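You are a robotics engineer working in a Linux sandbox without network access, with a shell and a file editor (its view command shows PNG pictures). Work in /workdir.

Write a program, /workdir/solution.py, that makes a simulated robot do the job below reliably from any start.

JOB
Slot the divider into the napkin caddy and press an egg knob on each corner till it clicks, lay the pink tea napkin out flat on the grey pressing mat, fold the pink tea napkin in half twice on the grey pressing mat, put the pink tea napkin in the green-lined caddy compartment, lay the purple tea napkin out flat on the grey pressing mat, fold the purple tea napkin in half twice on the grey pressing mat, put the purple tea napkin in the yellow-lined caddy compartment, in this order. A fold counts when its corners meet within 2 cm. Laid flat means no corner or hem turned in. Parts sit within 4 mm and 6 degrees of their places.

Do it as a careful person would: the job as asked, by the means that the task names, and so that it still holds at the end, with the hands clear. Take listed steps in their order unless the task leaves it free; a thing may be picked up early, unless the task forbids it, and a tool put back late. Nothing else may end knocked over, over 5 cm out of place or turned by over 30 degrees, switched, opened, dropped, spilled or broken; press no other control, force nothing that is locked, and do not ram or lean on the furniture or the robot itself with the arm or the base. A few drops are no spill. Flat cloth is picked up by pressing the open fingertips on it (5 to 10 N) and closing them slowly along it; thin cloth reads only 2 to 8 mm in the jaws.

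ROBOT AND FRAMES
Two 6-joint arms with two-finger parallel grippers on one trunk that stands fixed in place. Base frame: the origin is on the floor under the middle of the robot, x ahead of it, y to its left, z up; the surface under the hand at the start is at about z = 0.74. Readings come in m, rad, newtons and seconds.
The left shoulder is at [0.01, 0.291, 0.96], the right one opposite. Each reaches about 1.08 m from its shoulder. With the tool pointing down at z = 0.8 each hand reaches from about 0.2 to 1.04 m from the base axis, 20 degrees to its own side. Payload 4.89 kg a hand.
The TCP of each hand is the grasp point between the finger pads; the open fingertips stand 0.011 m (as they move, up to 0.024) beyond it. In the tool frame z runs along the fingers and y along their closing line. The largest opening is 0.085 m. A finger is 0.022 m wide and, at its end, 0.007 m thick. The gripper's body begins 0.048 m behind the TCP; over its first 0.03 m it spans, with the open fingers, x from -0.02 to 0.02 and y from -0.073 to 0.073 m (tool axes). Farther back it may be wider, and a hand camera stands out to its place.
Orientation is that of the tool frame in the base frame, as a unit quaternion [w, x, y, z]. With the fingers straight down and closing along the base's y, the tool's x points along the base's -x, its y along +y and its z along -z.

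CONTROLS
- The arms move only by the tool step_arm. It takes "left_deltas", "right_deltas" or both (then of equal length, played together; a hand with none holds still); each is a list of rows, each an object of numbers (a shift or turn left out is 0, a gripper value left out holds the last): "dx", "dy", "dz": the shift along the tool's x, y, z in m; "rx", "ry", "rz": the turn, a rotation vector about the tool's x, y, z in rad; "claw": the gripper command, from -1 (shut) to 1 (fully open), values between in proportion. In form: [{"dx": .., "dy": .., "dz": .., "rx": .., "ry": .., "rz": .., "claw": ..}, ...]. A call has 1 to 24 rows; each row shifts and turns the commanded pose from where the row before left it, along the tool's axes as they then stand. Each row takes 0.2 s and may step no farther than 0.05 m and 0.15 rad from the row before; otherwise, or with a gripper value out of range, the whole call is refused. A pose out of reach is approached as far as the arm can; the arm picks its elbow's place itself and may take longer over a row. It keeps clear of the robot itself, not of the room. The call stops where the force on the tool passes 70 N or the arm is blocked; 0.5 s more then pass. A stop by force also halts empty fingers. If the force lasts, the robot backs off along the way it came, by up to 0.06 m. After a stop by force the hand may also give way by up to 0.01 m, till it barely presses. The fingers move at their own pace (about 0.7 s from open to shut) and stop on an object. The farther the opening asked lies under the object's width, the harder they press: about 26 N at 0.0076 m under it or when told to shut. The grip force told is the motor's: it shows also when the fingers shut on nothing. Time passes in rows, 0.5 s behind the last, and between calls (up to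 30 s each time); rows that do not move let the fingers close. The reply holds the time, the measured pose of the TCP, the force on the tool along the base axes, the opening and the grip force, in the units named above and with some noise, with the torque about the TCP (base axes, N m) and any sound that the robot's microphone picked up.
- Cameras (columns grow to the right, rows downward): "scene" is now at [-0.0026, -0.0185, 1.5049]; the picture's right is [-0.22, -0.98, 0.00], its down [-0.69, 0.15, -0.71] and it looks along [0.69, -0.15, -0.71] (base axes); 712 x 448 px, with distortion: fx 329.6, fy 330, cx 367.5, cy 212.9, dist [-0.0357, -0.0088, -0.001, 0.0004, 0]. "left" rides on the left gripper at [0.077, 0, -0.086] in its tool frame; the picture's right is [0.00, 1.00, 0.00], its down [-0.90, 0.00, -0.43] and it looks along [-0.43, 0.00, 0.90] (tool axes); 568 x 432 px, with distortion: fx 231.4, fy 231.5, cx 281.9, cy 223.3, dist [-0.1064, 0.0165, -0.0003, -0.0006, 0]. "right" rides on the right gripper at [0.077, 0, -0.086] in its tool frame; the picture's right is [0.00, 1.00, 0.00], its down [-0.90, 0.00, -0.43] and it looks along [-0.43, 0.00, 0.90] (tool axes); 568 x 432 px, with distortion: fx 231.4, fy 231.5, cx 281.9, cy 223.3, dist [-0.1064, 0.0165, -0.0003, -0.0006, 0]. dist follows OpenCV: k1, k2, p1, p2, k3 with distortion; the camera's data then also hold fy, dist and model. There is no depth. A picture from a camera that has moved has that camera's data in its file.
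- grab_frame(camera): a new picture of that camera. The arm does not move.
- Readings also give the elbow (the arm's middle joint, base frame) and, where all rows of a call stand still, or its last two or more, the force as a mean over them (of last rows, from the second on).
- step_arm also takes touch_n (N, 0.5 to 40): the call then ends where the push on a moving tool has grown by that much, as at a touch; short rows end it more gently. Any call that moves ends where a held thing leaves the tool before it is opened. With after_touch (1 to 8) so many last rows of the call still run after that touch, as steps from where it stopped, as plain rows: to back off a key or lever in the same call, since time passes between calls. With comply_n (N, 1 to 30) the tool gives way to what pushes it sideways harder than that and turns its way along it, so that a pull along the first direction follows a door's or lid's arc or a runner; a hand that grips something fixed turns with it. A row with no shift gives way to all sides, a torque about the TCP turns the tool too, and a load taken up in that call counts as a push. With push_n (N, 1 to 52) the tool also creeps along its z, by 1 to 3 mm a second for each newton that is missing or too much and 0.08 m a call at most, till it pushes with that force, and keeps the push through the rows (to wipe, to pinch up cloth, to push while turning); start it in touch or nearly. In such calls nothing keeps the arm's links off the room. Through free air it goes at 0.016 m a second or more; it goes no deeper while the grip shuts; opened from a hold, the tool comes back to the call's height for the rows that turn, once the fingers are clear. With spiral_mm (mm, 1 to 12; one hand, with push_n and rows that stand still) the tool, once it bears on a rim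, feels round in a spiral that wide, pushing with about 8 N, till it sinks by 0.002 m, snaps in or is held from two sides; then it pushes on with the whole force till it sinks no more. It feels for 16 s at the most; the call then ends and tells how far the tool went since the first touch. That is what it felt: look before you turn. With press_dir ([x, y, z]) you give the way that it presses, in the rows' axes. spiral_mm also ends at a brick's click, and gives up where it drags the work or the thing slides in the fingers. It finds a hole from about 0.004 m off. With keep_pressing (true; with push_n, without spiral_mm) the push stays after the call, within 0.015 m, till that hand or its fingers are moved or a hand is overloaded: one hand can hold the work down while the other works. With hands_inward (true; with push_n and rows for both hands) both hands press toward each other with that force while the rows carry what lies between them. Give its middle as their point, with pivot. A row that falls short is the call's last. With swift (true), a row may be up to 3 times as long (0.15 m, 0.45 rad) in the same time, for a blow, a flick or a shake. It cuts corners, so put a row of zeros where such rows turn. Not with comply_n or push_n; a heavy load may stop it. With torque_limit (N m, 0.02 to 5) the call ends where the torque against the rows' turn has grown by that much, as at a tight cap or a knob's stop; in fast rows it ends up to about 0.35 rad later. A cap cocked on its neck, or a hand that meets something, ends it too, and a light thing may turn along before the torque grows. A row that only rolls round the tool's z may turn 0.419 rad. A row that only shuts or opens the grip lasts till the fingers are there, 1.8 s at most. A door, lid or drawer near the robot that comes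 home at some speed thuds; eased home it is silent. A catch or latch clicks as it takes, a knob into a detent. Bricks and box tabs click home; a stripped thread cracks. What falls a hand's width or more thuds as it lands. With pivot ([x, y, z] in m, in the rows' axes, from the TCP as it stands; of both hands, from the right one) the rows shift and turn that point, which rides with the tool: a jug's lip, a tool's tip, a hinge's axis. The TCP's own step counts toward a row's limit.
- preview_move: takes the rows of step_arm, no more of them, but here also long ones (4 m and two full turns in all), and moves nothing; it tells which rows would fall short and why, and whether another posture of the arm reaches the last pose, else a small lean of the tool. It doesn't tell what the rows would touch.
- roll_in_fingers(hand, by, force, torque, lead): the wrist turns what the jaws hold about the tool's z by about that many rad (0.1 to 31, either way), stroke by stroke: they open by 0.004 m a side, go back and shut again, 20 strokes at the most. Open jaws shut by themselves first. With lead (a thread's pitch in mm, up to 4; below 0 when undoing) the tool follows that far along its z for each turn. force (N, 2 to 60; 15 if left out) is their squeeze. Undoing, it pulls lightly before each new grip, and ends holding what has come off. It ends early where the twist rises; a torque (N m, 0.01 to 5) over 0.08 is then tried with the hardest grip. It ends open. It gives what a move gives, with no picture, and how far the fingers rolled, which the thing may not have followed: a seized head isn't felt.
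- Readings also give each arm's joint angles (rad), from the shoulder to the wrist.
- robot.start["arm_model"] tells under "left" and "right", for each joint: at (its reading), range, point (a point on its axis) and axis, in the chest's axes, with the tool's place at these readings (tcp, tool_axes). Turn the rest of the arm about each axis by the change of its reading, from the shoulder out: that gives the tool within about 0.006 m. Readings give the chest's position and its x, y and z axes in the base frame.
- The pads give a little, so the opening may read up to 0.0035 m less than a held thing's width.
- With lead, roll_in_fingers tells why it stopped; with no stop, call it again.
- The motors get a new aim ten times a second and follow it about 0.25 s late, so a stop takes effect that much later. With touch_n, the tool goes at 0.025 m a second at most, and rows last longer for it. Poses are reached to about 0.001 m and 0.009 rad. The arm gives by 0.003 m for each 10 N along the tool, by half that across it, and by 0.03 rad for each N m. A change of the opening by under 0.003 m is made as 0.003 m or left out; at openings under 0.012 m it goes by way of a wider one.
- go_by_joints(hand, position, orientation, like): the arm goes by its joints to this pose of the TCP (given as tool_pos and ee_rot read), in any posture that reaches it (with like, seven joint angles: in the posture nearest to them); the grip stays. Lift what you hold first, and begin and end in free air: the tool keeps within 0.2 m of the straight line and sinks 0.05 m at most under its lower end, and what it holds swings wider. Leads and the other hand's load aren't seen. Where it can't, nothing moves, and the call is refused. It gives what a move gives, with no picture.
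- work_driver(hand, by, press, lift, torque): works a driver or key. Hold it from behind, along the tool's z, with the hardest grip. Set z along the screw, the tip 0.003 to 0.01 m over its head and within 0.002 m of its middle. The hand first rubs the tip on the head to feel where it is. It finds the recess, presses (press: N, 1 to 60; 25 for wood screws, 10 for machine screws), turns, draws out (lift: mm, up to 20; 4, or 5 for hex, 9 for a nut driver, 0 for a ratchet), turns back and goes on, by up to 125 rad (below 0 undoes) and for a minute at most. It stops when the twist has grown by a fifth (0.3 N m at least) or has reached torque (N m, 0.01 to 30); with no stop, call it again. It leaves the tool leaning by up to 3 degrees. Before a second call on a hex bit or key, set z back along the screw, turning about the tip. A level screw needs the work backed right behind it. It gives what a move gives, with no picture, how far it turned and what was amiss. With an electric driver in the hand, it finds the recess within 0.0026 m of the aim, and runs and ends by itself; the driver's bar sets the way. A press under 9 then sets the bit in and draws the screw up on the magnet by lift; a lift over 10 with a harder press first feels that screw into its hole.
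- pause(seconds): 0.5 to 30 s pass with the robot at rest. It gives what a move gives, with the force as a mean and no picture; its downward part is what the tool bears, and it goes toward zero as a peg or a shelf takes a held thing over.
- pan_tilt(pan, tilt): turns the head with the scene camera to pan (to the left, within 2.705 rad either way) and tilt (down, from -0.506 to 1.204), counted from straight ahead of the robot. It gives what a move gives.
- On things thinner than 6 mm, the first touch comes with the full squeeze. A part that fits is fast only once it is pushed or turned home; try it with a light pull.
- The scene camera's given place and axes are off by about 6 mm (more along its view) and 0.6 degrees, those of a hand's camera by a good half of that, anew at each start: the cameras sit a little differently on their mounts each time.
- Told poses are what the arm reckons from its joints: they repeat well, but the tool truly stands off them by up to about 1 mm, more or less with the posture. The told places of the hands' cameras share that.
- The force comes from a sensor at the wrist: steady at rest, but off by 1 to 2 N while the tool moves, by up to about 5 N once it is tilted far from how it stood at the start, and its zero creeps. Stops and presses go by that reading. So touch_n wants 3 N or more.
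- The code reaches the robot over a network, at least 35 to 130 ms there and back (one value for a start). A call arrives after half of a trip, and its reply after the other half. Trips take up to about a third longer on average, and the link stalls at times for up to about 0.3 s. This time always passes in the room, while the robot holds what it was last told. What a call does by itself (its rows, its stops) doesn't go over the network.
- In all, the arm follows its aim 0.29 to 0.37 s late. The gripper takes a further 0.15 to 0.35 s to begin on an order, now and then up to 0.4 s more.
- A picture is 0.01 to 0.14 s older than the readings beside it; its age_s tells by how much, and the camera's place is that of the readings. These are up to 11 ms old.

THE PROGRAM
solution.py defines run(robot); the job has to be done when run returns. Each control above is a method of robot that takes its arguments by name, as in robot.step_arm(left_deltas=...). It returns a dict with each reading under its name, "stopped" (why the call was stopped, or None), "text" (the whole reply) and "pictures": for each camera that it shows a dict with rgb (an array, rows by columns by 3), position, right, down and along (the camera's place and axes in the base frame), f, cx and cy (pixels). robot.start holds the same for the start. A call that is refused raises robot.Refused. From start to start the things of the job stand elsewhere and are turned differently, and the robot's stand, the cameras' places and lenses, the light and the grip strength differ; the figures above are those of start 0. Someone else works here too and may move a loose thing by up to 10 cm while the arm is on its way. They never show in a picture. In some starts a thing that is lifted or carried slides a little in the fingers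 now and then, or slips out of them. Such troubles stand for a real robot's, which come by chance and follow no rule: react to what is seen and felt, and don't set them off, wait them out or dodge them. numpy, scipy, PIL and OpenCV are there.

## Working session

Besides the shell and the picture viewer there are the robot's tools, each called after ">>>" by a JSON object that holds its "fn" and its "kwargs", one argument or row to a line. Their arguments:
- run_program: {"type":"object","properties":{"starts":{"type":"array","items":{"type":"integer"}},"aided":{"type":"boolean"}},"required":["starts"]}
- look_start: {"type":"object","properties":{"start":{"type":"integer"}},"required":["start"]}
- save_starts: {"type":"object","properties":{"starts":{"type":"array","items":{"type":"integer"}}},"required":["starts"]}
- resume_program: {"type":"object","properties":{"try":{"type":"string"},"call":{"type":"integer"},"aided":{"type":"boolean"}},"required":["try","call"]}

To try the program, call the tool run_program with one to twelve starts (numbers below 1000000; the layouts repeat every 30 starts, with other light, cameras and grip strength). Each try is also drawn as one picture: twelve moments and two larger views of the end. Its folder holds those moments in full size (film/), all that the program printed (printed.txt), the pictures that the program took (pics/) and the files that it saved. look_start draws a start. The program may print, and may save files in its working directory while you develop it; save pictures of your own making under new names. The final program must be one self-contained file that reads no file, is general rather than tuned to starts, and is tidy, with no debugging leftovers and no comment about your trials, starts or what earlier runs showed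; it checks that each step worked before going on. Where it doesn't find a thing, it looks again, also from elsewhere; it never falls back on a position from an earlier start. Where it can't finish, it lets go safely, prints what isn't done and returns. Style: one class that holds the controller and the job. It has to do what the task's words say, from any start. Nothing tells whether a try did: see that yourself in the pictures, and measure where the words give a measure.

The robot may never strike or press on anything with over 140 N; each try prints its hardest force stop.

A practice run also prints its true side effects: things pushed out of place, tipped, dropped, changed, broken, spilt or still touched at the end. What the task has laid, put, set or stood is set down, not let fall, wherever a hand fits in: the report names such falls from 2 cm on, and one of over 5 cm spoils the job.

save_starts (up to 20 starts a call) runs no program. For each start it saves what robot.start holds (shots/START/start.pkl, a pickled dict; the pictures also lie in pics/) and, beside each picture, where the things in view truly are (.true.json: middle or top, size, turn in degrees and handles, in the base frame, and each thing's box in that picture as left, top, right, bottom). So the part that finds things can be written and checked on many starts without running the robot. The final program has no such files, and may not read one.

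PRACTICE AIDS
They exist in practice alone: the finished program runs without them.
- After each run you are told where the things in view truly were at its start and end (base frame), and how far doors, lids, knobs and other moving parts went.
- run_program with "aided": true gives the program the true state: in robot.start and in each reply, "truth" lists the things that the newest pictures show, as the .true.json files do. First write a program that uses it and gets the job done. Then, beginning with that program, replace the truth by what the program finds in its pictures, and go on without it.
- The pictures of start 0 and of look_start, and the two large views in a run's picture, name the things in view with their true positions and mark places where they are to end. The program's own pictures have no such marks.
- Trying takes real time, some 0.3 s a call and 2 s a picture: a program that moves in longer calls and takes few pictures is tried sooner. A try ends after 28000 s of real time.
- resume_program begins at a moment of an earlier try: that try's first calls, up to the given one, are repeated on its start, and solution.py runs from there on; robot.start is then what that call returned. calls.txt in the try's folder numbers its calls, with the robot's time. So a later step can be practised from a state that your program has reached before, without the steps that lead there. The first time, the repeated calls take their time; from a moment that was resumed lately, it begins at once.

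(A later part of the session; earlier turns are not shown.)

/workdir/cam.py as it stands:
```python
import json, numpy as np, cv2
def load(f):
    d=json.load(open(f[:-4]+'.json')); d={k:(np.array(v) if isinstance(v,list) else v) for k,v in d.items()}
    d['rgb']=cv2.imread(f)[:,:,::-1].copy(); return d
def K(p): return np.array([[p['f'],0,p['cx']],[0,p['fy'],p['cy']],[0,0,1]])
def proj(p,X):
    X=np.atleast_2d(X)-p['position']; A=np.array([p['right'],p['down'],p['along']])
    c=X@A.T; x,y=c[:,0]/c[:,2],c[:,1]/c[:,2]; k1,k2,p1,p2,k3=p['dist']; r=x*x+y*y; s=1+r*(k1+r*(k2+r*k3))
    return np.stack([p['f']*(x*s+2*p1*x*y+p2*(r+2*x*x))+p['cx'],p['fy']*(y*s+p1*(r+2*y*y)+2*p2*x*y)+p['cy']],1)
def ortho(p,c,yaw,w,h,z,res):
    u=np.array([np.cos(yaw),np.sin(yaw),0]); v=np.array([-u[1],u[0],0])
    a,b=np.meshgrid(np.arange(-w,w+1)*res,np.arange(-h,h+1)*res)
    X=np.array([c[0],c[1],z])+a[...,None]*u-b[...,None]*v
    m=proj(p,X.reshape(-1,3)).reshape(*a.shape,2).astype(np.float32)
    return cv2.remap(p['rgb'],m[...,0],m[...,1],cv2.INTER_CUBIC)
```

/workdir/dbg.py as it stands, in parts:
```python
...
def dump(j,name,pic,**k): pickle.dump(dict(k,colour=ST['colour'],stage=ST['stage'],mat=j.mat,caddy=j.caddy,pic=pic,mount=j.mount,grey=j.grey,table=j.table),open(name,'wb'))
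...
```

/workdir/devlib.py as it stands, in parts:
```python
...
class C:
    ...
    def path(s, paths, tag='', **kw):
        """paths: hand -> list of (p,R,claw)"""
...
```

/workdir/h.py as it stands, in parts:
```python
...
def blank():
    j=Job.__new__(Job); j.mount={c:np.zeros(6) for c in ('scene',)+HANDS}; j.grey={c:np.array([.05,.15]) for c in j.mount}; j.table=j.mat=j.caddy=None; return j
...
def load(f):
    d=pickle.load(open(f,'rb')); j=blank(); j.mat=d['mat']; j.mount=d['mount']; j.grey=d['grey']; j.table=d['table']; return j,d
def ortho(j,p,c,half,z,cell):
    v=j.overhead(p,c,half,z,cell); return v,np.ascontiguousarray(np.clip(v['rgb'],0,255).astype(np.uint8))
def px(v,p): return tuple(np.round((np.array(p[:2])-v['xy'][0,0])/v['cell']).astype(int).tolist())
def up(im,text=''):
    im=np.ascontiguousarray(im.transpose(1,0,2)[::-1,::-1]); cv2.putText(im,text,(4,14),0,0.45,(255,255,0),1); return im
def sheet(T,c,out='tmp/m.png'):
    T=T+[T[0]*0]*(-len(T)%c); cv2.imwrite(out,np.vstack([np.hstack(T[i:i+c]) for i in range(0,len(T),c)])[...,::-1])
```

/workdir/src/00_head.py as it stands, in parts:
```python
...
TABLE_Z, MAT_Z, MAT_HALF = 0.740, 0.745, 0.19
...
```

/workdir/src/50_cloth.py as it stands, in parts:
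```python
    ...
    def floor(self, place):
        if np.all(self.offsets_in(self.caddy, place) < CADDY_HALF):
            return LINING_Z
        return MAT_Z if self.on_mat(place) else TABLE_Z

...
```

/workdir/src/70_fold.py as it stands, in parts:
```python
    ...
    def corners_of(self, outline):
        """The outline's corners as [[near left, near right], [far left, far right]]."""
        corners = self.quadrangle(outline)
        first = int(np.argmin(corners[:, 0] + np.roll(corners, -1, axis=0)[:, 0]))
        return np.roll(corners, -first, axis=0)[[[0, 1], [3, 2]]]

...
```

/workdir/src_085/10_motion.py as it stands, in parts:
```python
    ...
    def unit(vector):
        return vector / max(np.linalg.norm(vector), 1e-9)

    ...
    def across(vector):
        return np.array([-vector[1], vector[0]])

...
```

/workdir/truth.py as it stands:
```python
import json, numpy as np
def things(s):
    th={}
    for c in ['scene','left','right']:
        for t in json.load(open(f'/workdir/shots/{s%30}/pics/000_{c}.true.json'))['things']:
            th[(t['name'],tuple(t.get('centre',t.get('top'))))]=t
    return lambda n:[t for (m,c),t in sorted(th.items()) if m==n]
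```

```bash
cd /workdir; cat h.py | head -30; cat t53.py | head -40; cat src/00_head.py
```

```text
# offline harness: real source + saved pictures
import sys,pickle,numpy as np,cv2,glob,os,json
from cam import load as _load
from truth import things
np.set_printoptions(precision=4, suppress=True, linewidth=170)
log=truth=draw=lambda *a,**k:0
exec(''.join(open(f).read() for f in sorted(glob.glob('/workdir/src/*.py'))))
def blank():
    j=Job.__new__(Job); j.mount={c:np.zeros(6) for c in ('scene',)+HANDS}; j.grey={c:np.array([.05,.15]) for c in j.mount}; j.table=j.mat=j.caddy=None; return j
def pic(f,jaws=.085):
    p=_load(f); p['name']=f[:-4].split('_')[-1]
    if p['name']!='scene':
        a=np.arctan2(.43,.9); A=np.array([[0,1,0],[-np.cos(a),0,-np.sin(a)],[-np.sin(a),0,np.cos(a)]])
        R=Rotation.from_matrix(np.array([p['right'],p['down'],p['along']]).T@A); p.update(jaws=jaws,tool=(p['position']-R.apply(HAND_CAMERA),R))
    return p
def files(run): return [f for f in sorted(glob.glob(run+'/pics/*.png'),key=lambda f:int(os.path.basename(f).split('_')[0])) if '/000_' not in f]
def surveyed(run):
    c=run+'/survey.pkl'; j=blank()
    if os.path.exists(c): j.__dict__.update(pickle.load(open(c,'rb'))); return j
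    P=[pic(f) for f in files(run)[:7]]; j.mat=j.spot_mat(P[0]); j.table=j.spot_table(P[0]); j.calibrate(P); j.table=j.spot_table(P[0])
    pickle.dump(j.__dict__,open(c,'wb')); return j
def load(f):
    d=pickle.load(open(f,'rb')); j=blank(); j.mat=d['mat']; j.mount=d['mount']; j.grey=d['grey']; j.table=d['table']; return j,d
def ortho(j,p,c,half,z,cell):
    v=j.overhead(p,c,half,z,cell); return v,np.ascontiguousarray(np.clip(v['rgb'],0,255).astype(np.uint8))
def px(v,p): return tuple(np.round((np.array(p[:2])-v['xy'][0,0])/v['cell']).astype(int).tolist())
def up(im,text=''):
    im=np.ascontiguousarray(im.transpose(1,0,2)[::-1,::-1]); cv2.putText(im,text,(4,14),0,0.45,(255,255,0),1); return im
def sheet(T,c,out='tmp/m.png'):
    T=T+[T[0]*0]*(-len(T)%c); cv2.imwrite(out,np.vstack([np.hstack(T[i:i+c]) for i in range(0,len(T),c)])[...,::-1])
from t52 import *
R=[]
for name,st,j,D,corner,ways,F in samples(sys.argv[1:]):
    S=1000*j.corner_spread(D['pic'],corner,ways); C=np.array(D['nap']['own_corners']); xy=1000*np.linalg.norm(C[:,None,:2]-C[:,:2],axis=2).max(); R.append((S,F,xy,name,st))
for st in ('fold2','stow'): print(st,' '.join('%.0f:%d(%.0f)'%r[:3]+('['+r[3]+']' if abs(r[0]-r[1])>8 and max(r[:2])>17 else '') for r in sorted(R,key=lambda t:np.nan_to_num(t[0],nan=99)) if r[4]==st))
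"""Assemble the napkin caddy, then flatten, fold and stow two tea napkins.

A hand's pose is (x, y, z, yaw, lean, roll): yaw turns the downward tool about
the vertical, lean tips the fingers away from the camera's side, and roll tips
them along their closing line. A frame is (x, y, yaw) on the table.
"""
from collections import namedtuple
from functools import partial
from itertools import chain

import cv2
import numpy as np
from scipy.optimize import least_squares
from scipy.spatial.transform import Rotation

HANDS = ("left", "right")
SIDE = {"left": 1.0, "right": -1.0}
SQUARE = np.array([[1.0, 1], [1, -1], [-1, -1], [-1, 1]])

# Arm and gripper geometry (m).
SHOULDER = (0.06, 0.42, 0.96)
ARM_SPAN, ARM_OFFSET, WRIST_LINK = 0.809, 0.134, 0.1
PALM, FLANGE, TOOL_LENGTH = 0.08, 0.14, 0.242  # behind the TCP
WRIST_GAP = 0.112  # the least distance between the axes of the two hands and wrists
WALL_GAPS = (0.03, 0.05, 0.058, 0.072)  # from the wall to the jaws, the camera, the flange and the wrist
HAND_CAMERA = np.array([0.077, 0.0, -0.086])
MOUNT_WEIGHTS = (300, 300, 200, 400, 400, 400)  # how firmly a camera is taken to sit as it is told to
JAW, FINGER_HALF, FINGER_THICK = 0.085, 0.011, 0.007
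OPEN_TIP, TIP = 0.011, 0.0245  # the fingertips beyond the TCP, open and shut
FINGER_LINK, FINGER_INSET = 0.05715, 0.0935  # a finger swings on this link, shut at this share of it inward

# The things of the job (m).
TABLE_Z, MAT_Z, MAT_HALF = 0.740, 0.745, 0.19
RIM_Z, LINING_Z, PEG_Z = 0.773, 0.748, 0.7765
CADDY_HALF = (0.206, 0.098)
PEG = (0.196, 0.085)
COMPARTMENT = 0.096
DIVIDER_HALF, DIVIDER_THICK, DIVIDER_Z, DIVIDER_TOP = 0.098, 0.010, 0.772, 0.797
SLOT_RISE = 0.007  # from the mat up to the slots' floor
EGG_Z, EGG_RISE = 0.760, 0.028  # an egg's middle on the mat, and from there up to a peg
EGG_RADIUS = 0.0125
EGG_HOLD = 0.015  # the TCP above a held egg's middle
NAPKIN = 0.297
STITCH = 0.0072  # from a hem to its line of stitches
LEDGE = 0.008  # how far the lower layer is to show beyond the upper one at the corners of the first fold
MIDDLE_LEDGE = 0.011  # the same midway, where it is pinched for the second fold
TOW_LENGTH = 0.1  # from the fingers to the point about which a towed napkin swings
TOW_OFFSET, TOW_LAG = 0.025, 0.11  # it is held so far beside its middle, and then lags askew by this angle
TOW_SLIP = 0.005  # how far its uppermost sheet is slid beyond the others beforehand

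# How the jaws work on cloth, along a normal through a point: their first and last opening, the inner
# finger's place (None if both fingers move alike), how much lower the outer one stands, and the push.
Stroke = namedtuple("Stroke", "first last anchor step force")
HEAP_PLOUGH = Stroke(0.040, 0.0, -0.034, 0.0022, 10.0)
HEM_PLOUGH = Stroke(0.036, 0.0, -0.030, 0.0014, 10.0)
CREST_PLOUGH = Stroke(0.037, 0.0, -0.027, 0.0030, 13.0)
PINCH = Stroke(0.044, 0.0, None, 0.0, 8.0)
WIDE_PINCH = Stroke(0.058, 0.0, None, 0.0, 8.0)
NUDGE = Stroke(0.0, 0.0, None, 0.0, 4.0)
DRAW = Stroke(0.030, 0.016, 0.0, -0.0018, 6.0)
LEAST_OPENING = 0.0125  # under which the jaws do not move in small steps
CREST_TILT = 0.45  # lays a fold's pinched crest over as it is set down
# How the left and the right hand may lean away from each other, the best first.
LEANS = ((0, 0), (0.15, 0.15), (0.27, 0.27), (0.36, 0.36), (0.1, 0.45), (0.45, 0.1),
         (-0.15, 0), (0, -0.15), (-0.3, 0), (0, -0.3))

# A quartered napkin's open corner: the outline's corner, the ways from there to the crest of the second
# fold and to the spine of the first, and the places where its sheets end, the uppermost one first.
Corner = namedtuple("Corner", "place ways tips")

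# Colours as (tint, warmth) against the mat's grey: least and most of each.
COLOURS = {
    "wood": ((-0.32, -0.07), (0.22, 0.70)),
    "grey": ((-0.12, 0.12), (-0.25, 0.18)),
    "green": ((-1.30, -0.45), (-0.20, 0.50)),
    "yellow": ((-1.50, -0.42), (0.62, 2.00)),
    "brown": ((-0.10, 0.25), (0.36, 1.30)),
    "blue": ((-0.40, 0.08), (-1.30, -0.32)),
}


class Job:
    """The controller and the job."""

    class Stuck(Exception):
        """A step cannot be finished."""

    def __init__(self, robot):
        self.robot = robot
        self.reading = robot.start
        self.aim, self.pose = {}, {}
        for hand in HANDS:
            self.pose[hand] = np.zeros(6)
            self.resync(hand)
        self.mount = {camera: np.zeros(6) for camera in ("scene",) + HANDS}
        self.grey = {camera: np.array([0.05, 0.15]) for camera in self.mount}
        self.heard = set()
        self.table = self.mat = self.caddy = self.napkin_place = None
```

```bash
cd /workdir; cat > t70.py <<'EOF'
from h import *
T=[]
for f in sys.argv[2:]:
    j,d=load(f); j.caddy=d['caddy']; c=np.array(d.get('place',d.get('tip')))[:2]
    v,im=ortho(j,d['pic'],c,0.065,j.floor(c)+0.003,0.0003)
    im=np.clip((im.astype(float)-im.mean())*1.8+128,0,255).astype(np.uint8)
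    for p in d['nap']['own_corners']:
        cv2.circle(im,px(v,p),5,(0,255,0),1)
    T.append(up(im,f.split('start')[1]))
sheet(T,int(sys.argv[1]))
EOF
python3 t70.py 3 runs/089_start130/c09.pkl runs/089_start130/c11.pkl runs/089_start130/c15.pkl runs/089_start139/c31.pkl runs/089_start139/c35.pkl runs/089_start139/c39.pkl
```

```text
(no output)
```

View /workdir/tmp/m.png

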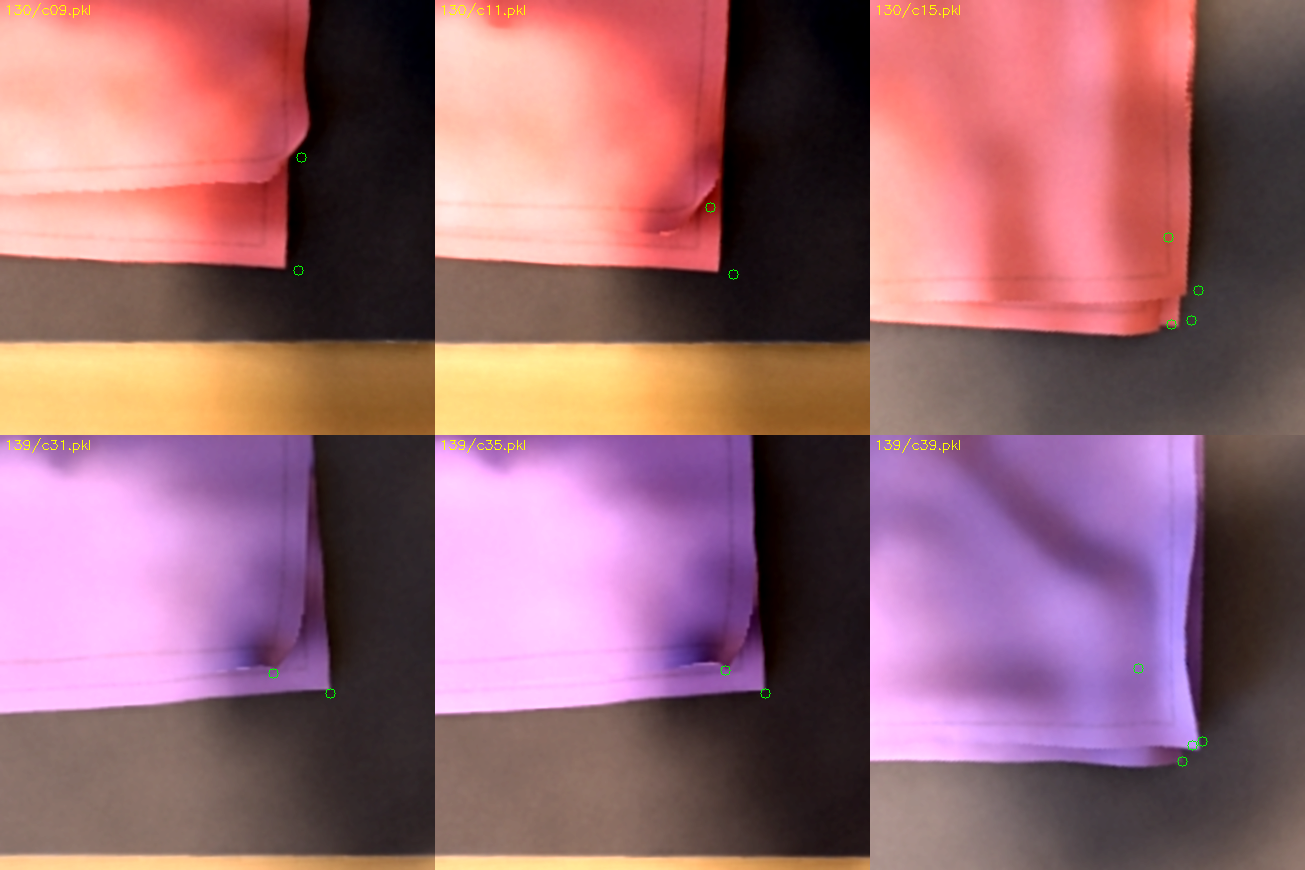

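```bash
cd /workdir; cat > t71.py <<'EOF'
# per attempt: truth of each corner at flat / square / fold2
from h import *
import re
def attempts(runs):
    for r in runs:
        for d in sorted(glob.glob('runs/%s_start*'%r)):
            F=sorted(glob.glob(d+'/[dc][0-9]*.pkl'),key=lambda f:int(re.findall(r'\d+',os.path.basename(f))[0]))
            cur={}
            for f in F:
                D=pickle.load(open(f,'rb')); k=os.path.basename(f)[0]; st=D['stage']; D['file']=f
                if not D.get('nap'): continue
                if k=='d' and st=='flat': cur={'flat':D,'peeks':[]}
                elif not cur: continue
                elif k=='d' and st=='fold1': cur['fold1']=D
                elif k=='c' and st=='square': cur['peeks'].append(D)
                elif k=='d' and st=='square': cur['square']=D
                elif k=='d' and st=='fold2' and 'square' in cur and 'fold2' not in cur: cur['fold2']=D
                elif k=='c' and st=='fold2' and 'fold2' in cur and 'peek2' not in cur:
                    cur['peek2']=D; yield cur
if __name__=='__main__':
    A=list(attempts(sys.argv[1:]))
    for a in A:
        for k in ('flat','fold1','square','fold2','peek2'):
            if k in a: a[k]['pic']['rgb']=np.asarray(a[k]['pic']['rgb'])
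    pickle.dump(A,open('tmp/attempts.pkl','wb')); print(len(A))
EOF
python3 t71.py 054 058 066 084 085 089; ls -la tmp/attempts.pkl
```

```text
101
-rw-r--r-- 1 agent agent 726796211 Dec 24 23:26 tmp/attempts.pkl
```

```bash
cd /workdir; cat src/60_flatten.py
```

```text
    # ----------------------------------------------------------- flattening

    @staticmethod
    def spread(outline):
        """The outline's area as a share of the whole napkin's."""
        return cv2.contourArea(outline.astype(np.float32)) / NAPKIN ** 2

    def quadrangle(self, outline):
        """The four points, anticlockwise, at which the outline's sides would meet."""
        centre, half, bearing = self.box(outline)
        boxed = self.placed(np.array([*centre, bearing]), half * SQUARE[::-1])
        corners = []
        for index, corner in enumerate(boxed):
            lines = []
            for neighbour, other in (boxed[[index - 1, index - 3]], boxed[[index - 3, index - 1]]):
                along, inward = ((outline - corner) @ self.unit(point - corner) for point in (neighbour, other))
                side = outline[(along > 0.035) & (along < 0.11) & (inward < 0.05)]
                if len(side) < 20:
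                    return boxed
                line = cv2.fitLine(side.astype(np.float32), cv2.DIST_L1, 0, 1e-4, 1e-3)[:, 0]
                lines.append(np.append(self.across(line[:2]), self.across(line[:2]) @ line[2:]))
            corners.append(np.linalg.lstsq(np.array(lines)[:, :2], np.array(lines)[:, 2], rcond=None)[0])
        return np.array(corners)

    def flaws(self, outline):
        """Where the brim of a spread napkin falls short of its square, as (depth, point, normal), the worst first."""
        corners, flaws, worst = self.quadrangle(outline), [], []
        ways = [self.unit(corners[k + 1] - corners[k] + corners[k - 2] - corners[k - 1]) for k in (0, 1)]
        for axes in (np.array(ways), np.array(ways[::-1])):
            along, aside = np.linalg.solve(axes.T, outline.T)
            stations = np.linspace(*np.percentile(aside, [12, 88]) + [0.014, -0.014], 24)
            threads = [along[np.abs(aside - station) < 0.003] for station in stations]
            ends = np.array([(-thread.min(), thread.max()) for thread in threads])
            short = np.percentile(ends, 75, axis=0) - ends + 0.003 * np.array([-1, 1]) * axes[0, 0]
            for station, end, index in zip(stations, ends, short.argmax(axis=1)):
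                sign = 2 * index - 1
                flaws.append((NAPKIN - end.sum(), [sign * end[index], station] @ axes, sign * axes[0]))
        for corner in corners:
            diagonal = self.unit(corner - corners.mean(axis=0))
            depth = np.min((corner - outline) @ diagonal)
            (worst if depth > 0.012 else flaws).append((depth, corner - depth * diagonal, diagonal))
        for flaw in sorted(flaws, key=lambda flaw: -flaw[0]):
            if flaw[0] > 0.007 and all(np.linalg.norm(flaw[1] - other[1]) > 0.045 for other in worst):
                worst.append(flaw)
        return sorted(worst, key=lambda flaw: -flaw[0])

    def comb(self, depth, point, normal):
        """Pin the cloth with one finger and wipe outward with the other, which turns a hem or corner out."""
        depth = min(depth, 0.028)
        stroke = Stroke(LEAST_OPENING, 2 * depth + 0.028, -depth - 0.026, -0.0005, 7.0)
        grips = self.lone_grip(point, normal, stroke)
        if grips:
            self.work_jaws(grips, stroke)

    def hem_runs(self, outline):
        """Fairly straight stretches of the outline as (worth, start, end, whole). A whole hem is long and has
        square corners; else those at a square corner or at the tail, which hung lowest, are the best."""
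        kept, runs = self.vertices(outline), []
        for skip in (1, 2, 3):
            for ends in zip(kept, np.roll(kept, -skip)):
                start, end = outline[list(ends)]
                length, normal = np.linalg.norm(end - start), -self.across(self.unit(end - start))
                if not 0.085 < length < 0.32:
                    continue
                offsets = (np.roll(outline, -ends[0], axis=0)[:(ends[1] - ends[0]) % len(outline)] - start) @ normal
                hollow, bulge = -np.percentile(offsets, 20), offsets.max()
                squares = sum(abs(self.inner_angle(outline, index) - np.pi / 2) < 0.4 for index in ends)
                at_tail = min(start[0], end[0]) < outline[:, 0].min() + 0.025
                crooked = 2 * max(hollow, 0) + bulge
                likely = squares == 2 or (squares and self.spread(outline) > 0.4)
                if likely and length > 0.24 and hollow < 0.014 and bulge < 0.01 + 0.011 * squares:
                    just_held = normal[0] > 0.8
                    runs.append((0.0 if just_held else 0.3 + length + 0.05 * squares - crooked, start, end, True))
                elif bulge < 0.012 and (normal[0] < -0.4 or at_tail):
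                    worth = min(length, 0.17) + 0.05 * at_tail - 0.08 * normal[0] + 0.03 * squares - crooked
                    runs.append((worth, start, end, False))
        return runs

    def hem_plans(self, outline, stroke, flaws=()):
        """Two-handed ways to lay the napkin anew, the most promising first, as (grips, stroke, track). A plough takes
        all that lies at the brim, a pinch farther in only the uppermost layer. Flaws are ironed out best by trailing."""
        plans, depth = [], 0.04 * (stroke.anchor is None)
        flawed = self.unit(sum((flaw[0] * flaw[2] for flaw in flaws), np.zeros(2)))
        for worth, start, end, whole in self.hem_runs(outline):
            along = self.unit(end - start)
            normal, inset = -self.across(along), np.clip((np.linalg.norm(end - start) - 0.09) / 3, 0.013, 0.022)
            first, second = (self.brim(outline, point, normal) - depth * normal
                             for point in (start + inset * along, end - inset * along))
            for points, facing, cost in (((second, first), 0.0, 0.0), ((first, second), np.pi, 0.04 * whole)):
                turn = self.wrap(facing - self.bearing(normal))
                length, ahead = (NAPKIN - 0.02, 0.105) if whole else (0.39, 0.14)
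                track = partial(self.drag_track, turn=turn, length=length, x=self.mat[0] + ahead, y=self.mat[1])
                if abs(turn) < 1.85:
                    plans.append((worth - cost - 0.01 * max(turn, 0) - 0.035 * flawed @ normal, points, normal, track))
        for _, points, normal, track in sorted(plans, key=lambda plan: -plan[0]):
            grips = self.pair_grips(points, normal, stroke, track)
            if grips:
                yield grips, stroke, track

    def lone_plans(self, point, normal, stroke):
        """The way to lay the napkin with one hand that takes it at a point, if one can."""
        grips = self.lone_grip(point, normal, stroke)
        for hand in grips or ():
            y = self.mat[1] + np.clip(SIDE[hand] * 0.1 - self.mat[1], -0.06, 0.06)
            yield grips, stroke, partial(self.drag_track, turn=0.0, length=0.39, x=self.mat[0] + 0.19, y=y)

    def tip_plans(self, outline, laid):
        """One-handed ways, beside the outline's tips: the tail first if it was laid, else the farthest out."""
        def worth(index):
            stands_out = np.linalg.norm(outline[index] - outline.mean(axis=0))
            return -outline[index, 0] if laid else stands_out - 0.03 * self.inner_angle(outline, index)

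        for index in sorted(self.vertices(outline), key=worth, reverse=True):
            for way in (1, -1):
                behind, point, ahead = np.take(outline, index + 35 * way + np.array([-15, 0, 15]), axis=0, mode="wrap")
                normal = -self.across(self.unit(ahead - behind))
                yield from self.lone_plans(self.brim(outline, point, normal), normal, HEAP_PLOUGH)

    def heap_plans(self, outline):
        """One-handed ways that need no room at the brim: a pinch well inside the outline."""
        contour = outline.astype(np.float32)
        spots = np.linspace(outline.mean(axis=0), outline[::40], 4, endpoint=False).reshape(-1, 2)
        for spot in sorted(spots, key=lambda spot: -cv2.pointPolygonTest(contour, spot.tolist(), True)):
            yield from self.lone_plans(spot, None, PINCH)

    def lay_plans(self, outline, stalls, flaws):
        """All ways to lay the napkin anew, the best first; they change with the number of lays that gained nothing."""
        centre = outline.mean(axis=0)
        if self.floor(centre) == LINING_Z:
            return self.heap_plans(outline)
        laid = self.on_mat(centre)
        stroke = (HEM_PLOUGH, HEM_PLOUGH, PINCH, HEM_PLOUGH, None)[stalls] if laid else None
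        return chain(self.hem_plans(outline, stroke, flaws) if stroke else (),
                     self.tip_plans(outline, laid), self.heap_plans(outline))

    def flatten(self, colour, near=None):
        """Lay the napkin out again and again, each time by the best hem that shows, and comb out what stays
        turned in; returns its flat outline. One that was handled before is near a known place and may be doubled."""
        best, stalls = (0.0, 0) if near is None else (1.0, 1)
        missed, combed, combings = [], 0, 0
        for _ in range(32):
            outline = self.see_napkin(colour, near)
            near, spread, flaws = outline.mean(axis=0), self.spread(outline), []
            if spread > 0.88 and self.on_mat(outline):
                flaws = self.flaws(outline)
                allowed = 0.007 if not combed else 0.010 if combings < 6 else 0.012
                if spread > 0.95 and all(flaw[0] < allowed for flaw in flaws):
                    return outline
                deep = [flaw[0] for flaw in flaws if flaw[0] > 0.012]
                if combed < 3 and spread > 0.94 and len(deep) < 4 and max(deep, default=0) < 0.045:
                    for flaw in flaws[:4]:
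                        self.comb(*flaw)
                    combed, combings = combed + 1, combings + 1
                    continue
            if not missed:
                stalls = 0 if spread > min(best + 0.05, 0.85) else min(stalls + 1, 4)
            self.park()
            for grips, stroke, track in self.lay_plans(outline, stalls, flaws):
                place = np.mean([grip[0] for grip in grips.values()], axis=0)
                if sum(np.linalg.norm(place - other) < 0.025 for other in missed) < 2:
                    break
            else:
                break
            if self.drag(grips, stroke, track):
                near, missed, combed = self.mat[:2], [], 0
                best = max(best, spread) if len(grips) > 1 else 0.0
            else:
                missed.append(place)
        raise self.Stuck(f"the {colour} napkin does not lie flat")
```

```bash
cd /workdir; cat > t72.py <<'EOF'
from h import *
A=pickle.load(open('tmp/attempts.pkl','rb'))
mm=lambda x:np.round(1000*np.asarray(x)).astype(int).tolist()
def J(D):
    j=blank(); j.mat=D['mat']; j.mount=D['mount']; j.grey=D['grey']; j.table=D['table']; j.caddy=D['caddy']; return j
def roles(a):
    C0=np.array(a['flat']['nap']['own_corners']); C1=np.array(a['square']['nap']['own_corners']); C2=np.array(a['peek2']['nap']['own_corners'])
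    j=J(a['flat']); q=j.corners_of(a['flat']['outline'])
    idx=[[int(np.argmin(np.linalg.norm(C0[:,:2]-p,axis=1))) for p in row] for row in q]  # [[nl,nr],[fl,fr]]
    q2=j.corners_of(a['fold2']['outline']); c=C2[:,:2].mean(0); left=np.linalg.norm(q2[0,0]-c)<np.linalg.norm(q2[0,1]-c)
    # open corner on the right => spine on the left => turned +90: napkin's right half goes ahead = bottom
    b,t=(0,1) if left else (1,0)
    order=[idx[0][b],idx[1][b],idx[1][t],idx[0][t]]
    u=j.unit(q2[1].mean(0)-q2[0].mean(0)); v=j.across(u)*(-1 if left else 1)
    return order,C0,C1,C2,u,v,q,b
if __name__=='__main__':
  R=[]
  for a in A:
    try: order,C0,C1,C2,u,v,q,b=roles(a)
    except Exception as e: print('x',e); continue
    if len(set(order))<4: continue
    P=C2[order]; m=np.median(P[:,:2],axis=0); F=np.linalg.norm(P[:,None]-P,axis=2).max()
    diag=[(q[r][s]-C0[order[k],:2])@(q[r][s]-q.mean((0,1)))/np.linalg.norm(q[r][s]-q.mean((0,1))) for k,(r,s) in enumerate(((0,b),(1,b),(1,1-b),(0,1-b)))]
    R.append((F,'%s F%d u%s v%s z%s | flat z%s cut%s | sq z%s'%(a['peek2']['file'][5:-4].replace('_start','/'),1000*F,mm((P[:,:2]-m)@u),mm((P[:,:2]-m)@v),mm(P[:,2]-MAT_Z),mm(C0[order,2]-MAT_Z),mm(diag),mm(C1[order,2]-MAT_Z))))
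  for F,s in sorted(R): print(s.replace(', ',','))
EOF
python3 t72.py
```

```text
089/133/c35 F8 u[5,-1,-1,1] v[3,-1,0,0] z[1,2,3,7] | flat z[1,12,11,2] cut[3,7,8,2] | sq z[5,1,1,4]
066/105/c16 F9 u[3,-1,0,0] v[2,-5,-2,3] z[1,6,7,7] | flat z[1,12,1,2] cut[4,6,8,6] | sq z[5,1,8,3]
089/133/c15 F9 u[8,0,0,0] v[0,0,-1,1] z[2,2,3,7] | flat z[1,11,11,1] cut[4,11,11,0] | sq z[6,1,1,4]
066/103/c37 F10 u[6,0,-1,0] v[1,-1,-2,4] z[1,5,7,9] | flat z[1,11,10,1] cut[6,6,7,5] | sq z[4,3,3,5]
089/128/c42 F10 u[3,-5,-1,1] v[1,2,-7,-1] z[2,1,1,9] | flat z[1,2,10,2] cut[2,5,5,3] | sq z[6,6,1,5]
066/106/c14 F10 u[8,-1,0,0] v[3,-2,1,-1] z[0,1,5,7] | flat z[2,8,12,1] cut[5,6,9,4] | sq z[6,6,1,3]
085/120/c14 F10 u[5,-2,-3,2] v[3,-2,-4,2] z[1,4,5,7] | flat z[5,9,9,1] cut[5,5,5,7] | sq z[10,1,1,4]
085/121/c18 F10 u[6,-2,0,0] v[0,-2,0,4] z[1,6,9,9] | flat z[1,9,2,1] cut[3,7,7,5] | sq z[5,1,6,6]
066/112/c16 F10 u[4,-2,-5,2] v[6,0,-1,-2] z[1,1,1,6] | flat z[3,11,4,1] cut[5,8,2,4] | sq z[7,1,1,4]
058/101/c50 F11 u[3,-3,-4,4] v[-1,1,-5,1] z[1,3,9,7] | flat z[11,14,1,1] cut[8,8,7,7] | sq z[9,1,7,3]
085/124/c40 F11 u[6,-1,-2,1] v[0,-6,0,4] z[1,8,8,10] | flat z[14,11,8,2] cut[13,6,4,4] | sq z[15,1,1,5]
066/104/c16 F11 u[8,-3,-2,3] v[1,1,-2,0] z[1,3,3,11] | flat z[1,13,13,1] cut[8,6,8,3] | sq z[6,1,1,6]
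058/96/c32 F11 u[6,0,1,-1] v[5,-2,-2,1] z[1,1,3,10] | flat z[1,8,13,1] cut[9,9,6,1] | sq z[5,2,1,7]
054/76/c29 F11 u[6,-2,-4,2] v[1,-1,-5,2] z[1,4,5,8] | flat z[1,11,12,2] cut[4,20,9,6] | sq z[2,1,1,5]
085/117/c19 F12 u[2,-1,1,-7] v[2,-2,-3,3] z[1,4,6,9] | flat z[11,5,1,1] cut[9,8,16,1] | sq z[14,3,5,1]
089/129/c36 F12 u[5,4,-4,-4] v[4,-2,-3,2] z[3,1,3,7] | flat z[1,9,12,1] cut[4,4,6,-1] | sq z[3,7,1,4]
089/137/c37 F12 u[4,-8,-1,1] v[0,2,-2,0] z[1,3,3,6] | flat z[1,10,12,1] cut[3,7,7,7] | sq z[4,1,1,3]
085/123/c34 F12 u[2,-2,-3,8] v[2,5,-5,-3] z[1,4,6,7] | flat z[1,1,2,1] cut[1,6,-3,4] | sq z[4,2,4,4]
054/72/c72 F12 u[5,-2,-5,2] v[0,0,0,-3] z[0,2,4,12] | flat z[1,3,6,7] cut[-2,5,6,5] | sq z[4,7,1,12]
058/92/c38 F12 u[3,0,-4,0] v[1,3,-6,-1] z[0,9,3,12] | flat z[4,10,13,3] cut[5,12,7,6] | sq z[9,1,1,6]
089/132/c17 F13 u[2,-4,-1,1] v[0,0,-2,5] z[1,7,5,13] | flat z[12,11,11,9] cut[3,11,12,7] | sq z[16,1,1,12]
066/110/c42 F13 u[10,1,-3,-1] v[-1,-2,1,5] z[1,7,6,5] | flat z[1,8,6,1] cut[0,8,6,5] | sq z[7,1,9,5]
058/99/c38 F13 u[10,1,-2,-1] v[0,-1,0,3] z[1,4,7,7] | flat z[1,10,3,1] cut[2,9,5,5] | sq z[6,1,5,4]
058/100/c46 F13 u[3,-3,-3,7] v[2,2,-1,-2] z[1,4,3,12] | flat z[7,12,9,5] cut[4,9,14,11] | sq z[8,1,1,7]
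054/66/c45 F13 u[7,-2,-3,2] v[-1,-8,3,0] z[1,7,4,8] | flat z[1,12,11,1] cut[7,4,7,5] | sq z[6,1,1,6]
054/79/c45 F13 u[2,-9,2,-1] v[4,-5,-1,1] z[1,2,2,8] | flat z[1,11,7,2] cut[4,-1,5,2] | sq z[2,1,1,5]
066/103/c20 F13 u[8,-1,0,0] v[1,-2,-1,3] z[0,4,10,9] | flat z[10,8,9,1] cut[7,-4,1,7] | sq z[11,3,6,3]
089/135/c17 F13 u[5,-2,-9,2] v[-2,-3,2,4] z[1,1,1,6] | flat z[6,12,11,1] cut[3,7,8,6] | sq z[12,1,1,5]
085/127/c33 F13 u[3,0,-1,0] v[4,-1,-9,1] z[1,2,3,5] | flat z[9,10,3,1] cut[7,8,4,6] | sq z[12,1,1,2]
058/98/c16 F13 u[4,2,-9,-2] v[1,-1,-2,1] z[3,7,7,8] | flat z[1,14,4,1] cut[3,8,6,5] | sq z[3,1,2,2]
066/111/c33 F13 u[9,-2,-1,1] v[-1,-1,1,2] z[0,2,3,11] | flat z[10,2,11,3] cut[7,9,8,0] | sq z[10,8,1,9]
054/69/c19 F14 u[0,-1,0,2] v[1,1,-11,-1] z[1,12,7,14] | flat z[6,13,13,2] cut[5,22,6,4] | sq z[10,1,1,5]
066/109/c35 F14 u[3,-2,-3,2] v[2,-2,-5,3] z[1,3,12,6] | flat z[5,16,1,1] cut[2,11,10,4] | sq z[8,1,7,4]
058/95/c37 F14 u[6,-1,-2,1] v[0,-9,0,3] z[1,4,13,12] | flat z[9,1,1,1] cut[10,4,-1,5] | sq z[11,10,7,6]
089/136/c15 F14 u[10,2,-3,-2] v[0,-5,0,2] z[1,1,2,9] | flat z[3,8,13,1] cut[5,6,8,2] | sq z[7,1,1,6]
089/137/c18 F14 u[9,0,-5,0] v[1,0,-2,7] z[1,1,4,9] | flat z[9,16,10,1] cut[9,4,10,6] | sq z[12,13,1,5]
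085/126/c14 F15 u[10,-1,1,-1] v[4,-1,-5,0] z[1,2,9,9] | flat z[1,7,1,7] cut[4,5,10,5] | sq z[3,1,7,6]
054/75/c65 F15 u[4,1,-6,-1] v[5,-3,-6,3] z[1,4,4,8] | flat z[1,15,6,1] cut[2,21,6,5] | sq z[6,1,1,5]
085/127/c15 F15 u[8,-4,4,-4] v[4,-1,-4,1] z[1,1,5,10] | flat z[1,1,11,1] cut[6,6,13,4] | sq z[3,8,5,1]
054/76/c53 F15 u[3,-5,-3,9] v[3,0,-4,0] z[1,2,11,10] | flat z[5,7,1,1] cut[5,3,7,6] | sq z[5,1,12,3]
058/100/c29 F15 u[12,-2,-3,2] v[-2,-5,2,4] z[6,8,4,14] | flat z[4,15,9,3] cut[14,14,8,5] | sq z[4,1,4,6]
066/111/c15 F15 u[9,2,-1,-2] v[0,-3,0,7] z[1,2,4,10] | flat z[1,13,9,3] cut[3,5,7,3] | sq z[6,3,1,6]
054/74/c21 F16 u[4,8,-7,-4] v[-4,1,-1,3] z[1,8,3,6] | flat z[1,11,10,1] cut[2,13,8,8] | sq z[6,1,1,5]
054/71/c20 F16 u[5,-2,0,0] v[2,-2,-3,5] z[1,1,16,8] | flat z[1,1,1,1] cut[4,8,10,5] | sq z[7,13,10,2]
085/118/c33 F16 u[0,-3,0,1] v[1,-1,-2,3] z[1,3,17,6] | flat z[7,12,1,2] cut[4,8,4,1] | sq z[10,1,13,11]
085/118/c14 F16 u[8,-5,-2,3] v[2,0,-11,0] z[1,5,3,8] | flat z[1,13,12,1] cut[-2,5,9,6] | sq z[4,1,1,5]
058/91/c14 F16 u[12,-1,-4,1] v[4,-5,-1,1] z[1,1,4,11] | flat z[1,9,15,8] cut[3,6,10,9] | sq z[4,1,1,10]
054/72/c26 F16 u[7,-4,-5,4] v[1,-4,-1,1] z[1,1,12,14] | flat z[7,1,1,9] cut[2,8,8,10] | sq z[12,13,9,7]
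085/120/c40 F17 u[8,-1,-5,1] v[0,0,-1,5] z[1,8,13,16] | flat z[10,10,1,9] cut[5,4,4,6] | sq z[14,1,8,12]
058/92/c21 F17 u[6,-1,-1,0] v[-6,-6,5,8] z[1,2,9,10] | flat z[4,1,1,1] cut[2,10,5,4] | sq z[4,12,9,3]
085/123/c17 F17 u[0,1,-3,0] v[0,1,-3,0] z[1,10,18,15] | flat z[1,12,1,2] cut[2,9,5,6] | sq z[4,2,10,4]
058/101/c31 F18 u[8,-7,-9,7] v[-1,3,1,-7] z[1,6,9,7] | flat z[3,20,8,1] cut[3,16,4,3] | sq z[6,1,5,5]
066/113/c14 F18 u[2,-9,-1,2] v[4,3,-3,-6] z[0,1,11,13] | flat z[1,1,1,3] cut[5,5,6,1] | sq z[3,7,12,2]
066/105/c38 F18 u[8,-2,-3,2] v[0,-2,0,2] z[1,2,3,18] | flat z[1,14,13,7] cut[4,11,9,5] | sq z[7,1,1,11]
085/119/c22 F18 u[3,-2,2,-3] v[-3,-2,2,5] z[1,7,14,16] | flat z[14,1,1,10] cut[7,5,8,5] | sq z[18,6,9,12]
089/131/c16 F18 u[4,1,-1,-5] v[1,-2,-6,5] z[0,11,12,16] | flat z[1,10,1,5] cut[6,9,13,3] | sq z[10,1,7,7]
058/99/c17 F18 u[6,-4,-10,4] v[-5,1,6,-1] z[1,2,2,7] | flat z[1,1,11,1] cut[1,6,4,2] | sq z[7,4,1,4]
089/134/c14 F18 u[6,3,-12,-3] v[-3,-2,1,6] z[1,1,1,6] | flat z[2,1,6,1] cut[2,10,7,5] | sq z[4,4,1,6]
054/75/c40 F18 u[5,2,-2,-7] v[0,-7,0,7] z[1,2,3,9] | flat z[11,1,1,1] cut[6,11,13,3] | sq z[14,6,7,3]
058/93/c15 F19 u[6,2,-2,-2] v[4,-3,-12,7] z[1,9,8,9] | flat z[3,8,11,10] cut[6,17,10,4] | sq z[8,1,1,7]
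066/106/c37 F19 u[1,-1,-11,3] v[6,-1,0,0] z[1,8,7,19] | flat z[4,10,1,11] cut[5,11,5,7] | sq z[8,1,1,13]
085/116/c15 F19 u[9,-4,-9,4] v[1,0,6,-4] z[1,4,5,15] | flat z[1,5,10,8] cut[1,7,10,4] | sq z[3,1,1,13]
085/116/c35 F19 u[12,1,-1,-2] v[1,-7,-1,7] z[0,2,7,12] | flat z[5,5,1,1] cut[5,1,6,3] | sq z[9,4,8,1]
085/119/c37 F19 u[5,0,-14,0] v[0,-10,3,0] z[1,5,1,14] | flat z[4,8,8,12] cut[2,1,7,1] | sq z[6,1,1,11]
058/96/c16 F19 u[5,-2,-3,2] v[6,0,-12,0] z[1,1,1,9] | flat z[8,2,5,4] cut[7,-1,4,6] | sq z[9,5,1,6]
058/101/c14 F19 u[7,0,1,-1] v[12,-7,-3,3] z[1,3,9,6] | flat z[1,7,1,1] cut[6,4,3,4] | sq z[5,2,7,4]
089/136/c32 F20 u[14,2,-2,-2] v[-2,-9,3,7] z[1,1,2,10] | flat z[2,1,12,1] cut[5,1,9,3] | sq z[6,6,1,7]
054/81/c51 F20 u[5,-5,-6,7] v[0,-2,0,8] z[1,1,6,14] | flat z[5,1,1,8] cut[7,2,3,6] | sq z[9,9,4,10]
085/117/c43 F20 u[0,1,-17,0] v[0,-3,1,0] z[2,6,6,17] | flat z[1,10,10,4] cut[3,19,4,1] | sq z[4,1,1,11]
054/77/c44 F20 u[5,-2,1,-1] v[15,-2,-1,1] z[1,1,13,14] | flat z[1,3,1,3] cut[4,3,5,1] | sq z[2,5,8,8]
089/138/c21 F20 u[6,-2,-2,2] v[11,2,-5,-2] z[1,1,10,16] | flat z[11,4,1,11] cut[9,5,8,6] | sq z[13,6,9,12]
085/122/c37 F20 u[17,0,1,-1] v[1,-1,-1,4] z[1,1,10,10] | flat z[6,3,1,2] cut[6,-4,3,1] | sq z[7,7,7,5]
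085/124/c19 F20 u[5,-6,-6,6] v[4,13,-6,-4] z[1,1,1,5] | flat z[10,1,5,1] cut[7,6,5,4] | sq z[13,11,1,5]
058/98/c35 F20 u[1,2,-14,-2] v[8,5,-6,-5] z[1,3,1,5] | flat z[1,12,11,1] cut[4,7,14,6] | sq z[5,1,1,6]
054/81/c21 F21 u[3,-4,-11,7] v[-6,-4,5,5] z[5,9,2,14] | flat z[3,10,13,4] cut[5,8,9,8] | sq z[6,1,1,8]
066/109/c16 F21 u[7,-5,-5,5] v[9,-7,-2,2] z[0,1,5,18] | flat z[1,12,15,10] cut[6,9,9,7] | sq z[7,7,1,15]
058/100/c12 F22 u[13,-2,-1,0] v[-3,-11,6,4] z[3,10,6,20] | flat z[1,12,1,3] cut[8,2,10,3] | sq z[5,1,5,8]
054/77/c19 F22 u[10,5,-5,-8] v[-2,-8,2,6] z[1,5,3,11] | flat z[3,9,13,1] cut[3,9,5,4] | sq z[7,1,1,7]
058/93/c34 F22 u[7,1,-5,-2] v[0,1,-5,9] z[1,4,5,20] | flat z[12,12,16,13] cut[9,15,9,8] | sq z[16,1,3,15]
089/129/c18 F23 u[11,1,-1,-8] v[-1,0,0,13] z[1,5,6,5] | flat z[1,10,2,1] cut[4,10,4,1] | sq z[6,1,1,2]
085/125/c15 F23 u[3,5,-3,-6] v[-3,-9,3,11] z[1,3,16,7] | flat z[1,1,1,2] cut[5,4,7,6] | sq z[7,11,9,3]
085/122/c19 F24 u[5,-8,-4,4] v[-3,3,-7,15] z[1,7,1,5] | flat z[5,14,12,1] cut[6,11,6,5] | sq z[9,1,1,2]
089/128/c20 F24 u[1,-10,0,2] v[3,13,-10,-3] z[1,4,5,10] | flat z[2,12,1,8] cut[0,22,3,3] | sq z[6,1,5,8]
054/69/c44 F25 u[2,-5,-2,4] v[9,6,-16,-6] z[1,2,1,6] | flat z[3,2,10,2] cut[3,6,5,5] | sq z[4,8,2,7]
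066/110/c17 F25 u[7,2,-2,-3] v[-2,-9,2,15] z[1,1,5,9] | flat z[1,1,12,1] cut[5,3,16,1] | sq z[2,9,1,10]
058/99/c57 F25 u[16,-4,-1,1] v[14,4,-5,-4] z[1,3,1,7] | flat z[4,9,5,2] cut[0,5,4,1] | sq z[7,1,1,5]
058/95/c15 F25 u[13,1,-10,-1] v[-6,-1,6,1] z[1,6,5,7] | flat z[7,7,1,1] cut[7,6,3,2] | sq z[10,1,5,4]
054/71/c68 F25 u[9,0,-2,0] v[1,-1,-7,19] z[1,2,1,7] | flat z[1,2,13,5] cut[-1,5,11,6] | sq z[4,7,1,6]
089/130/c15 F26 u[20,-4,-6,5] v[5,-3,3,-5] z[3,1,2,2] | flat z[1,13,11,1] cut[15,8,12,4] | sq z[3,1,1,2]
058/102/c58 F26 u[3,-2,-2,2] v[-3,-6,3,16] z[1,1,14,16] | flat z[1,1,1,8] cut[2,13,6,8] | sq z[20,17,8,9]
089/135/c39 F27 u[13,-1,-8,1] v[-5,-2,9,2] z[1,2,11,15] | flat z[11,3,1,2] cut[13,0,2,1] | sq z[16,5,10,7]
054/74/c47 F27 u[4,1,-1,-1] v[17,-3,-11,3] z[1,2,1,8] | flat z[6,10,13,1] cut[7,5,9,4] | sq z[7,3,1,5]
066/115/c44 F29 u[8,5,-6,-5] v[-8,-5,5,14] z[1,1,2,14] | flat z[10,8,8,12] cut[7,4,2,9] | sq z[15,10,1,13]
054/67/c43 F30 u[-1,-2,1,0] v[4,-4,-9,21] z[1,5,13,9] | flat z[10,8,6,3] cut[8,9,4,7] | sq z[14,6,3,7]
054/66/c21 F30 u[7,-9,9,-7] v[0,10,-15,0] z[1,2,1,5] | flat z[12,8,12,1] cut[7,4,9,6] | sq z[14,4,1,2]
089/139/c15 F30 u[4,-2,0,-1] v[2,-2,-7,22] z[1,2,15,5] | flat z[3,4,1,1] cut[1,1,5,3] | sq z[8,10,9,2]
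089/139/c39 F30 u[22,1,-6,0] v[15,-4,1,-2] z[2,1,4,12] | flat z[1,5,14,1] cut[4,6,7,5] | sq z[4,2,1,7]
089/130/c39 F31 u[16,2,-2,-3] v[-7,-4,4,12] z[1,1,12,16] | flat z[1,4,3,10] cut[2,10,4,7] | sq z[2,2,13,14]
054/79/c19 F42 u[1,-3,0,0] v[24,-4,-18,3] z[0,1,6,3] | flat z[3,1,1,1] cut[1,16,12,7] | sq z[2,11,10,3]
085/121/c35 F46 u[-8,-9,8,21] v[12,18,-22,-11] z[1,16,1,6] | flat z[7,8,8,1] cut[4,21,1,5] | sq z[12,0,1,4]
054/70/c61 F51 u[8,-8,-29,7] v[0,0,24,-13] z[5,2,6,1] | flat z[1,2,1,1] cut[1,4,9,2] | sq z[6,6,6,6]
```

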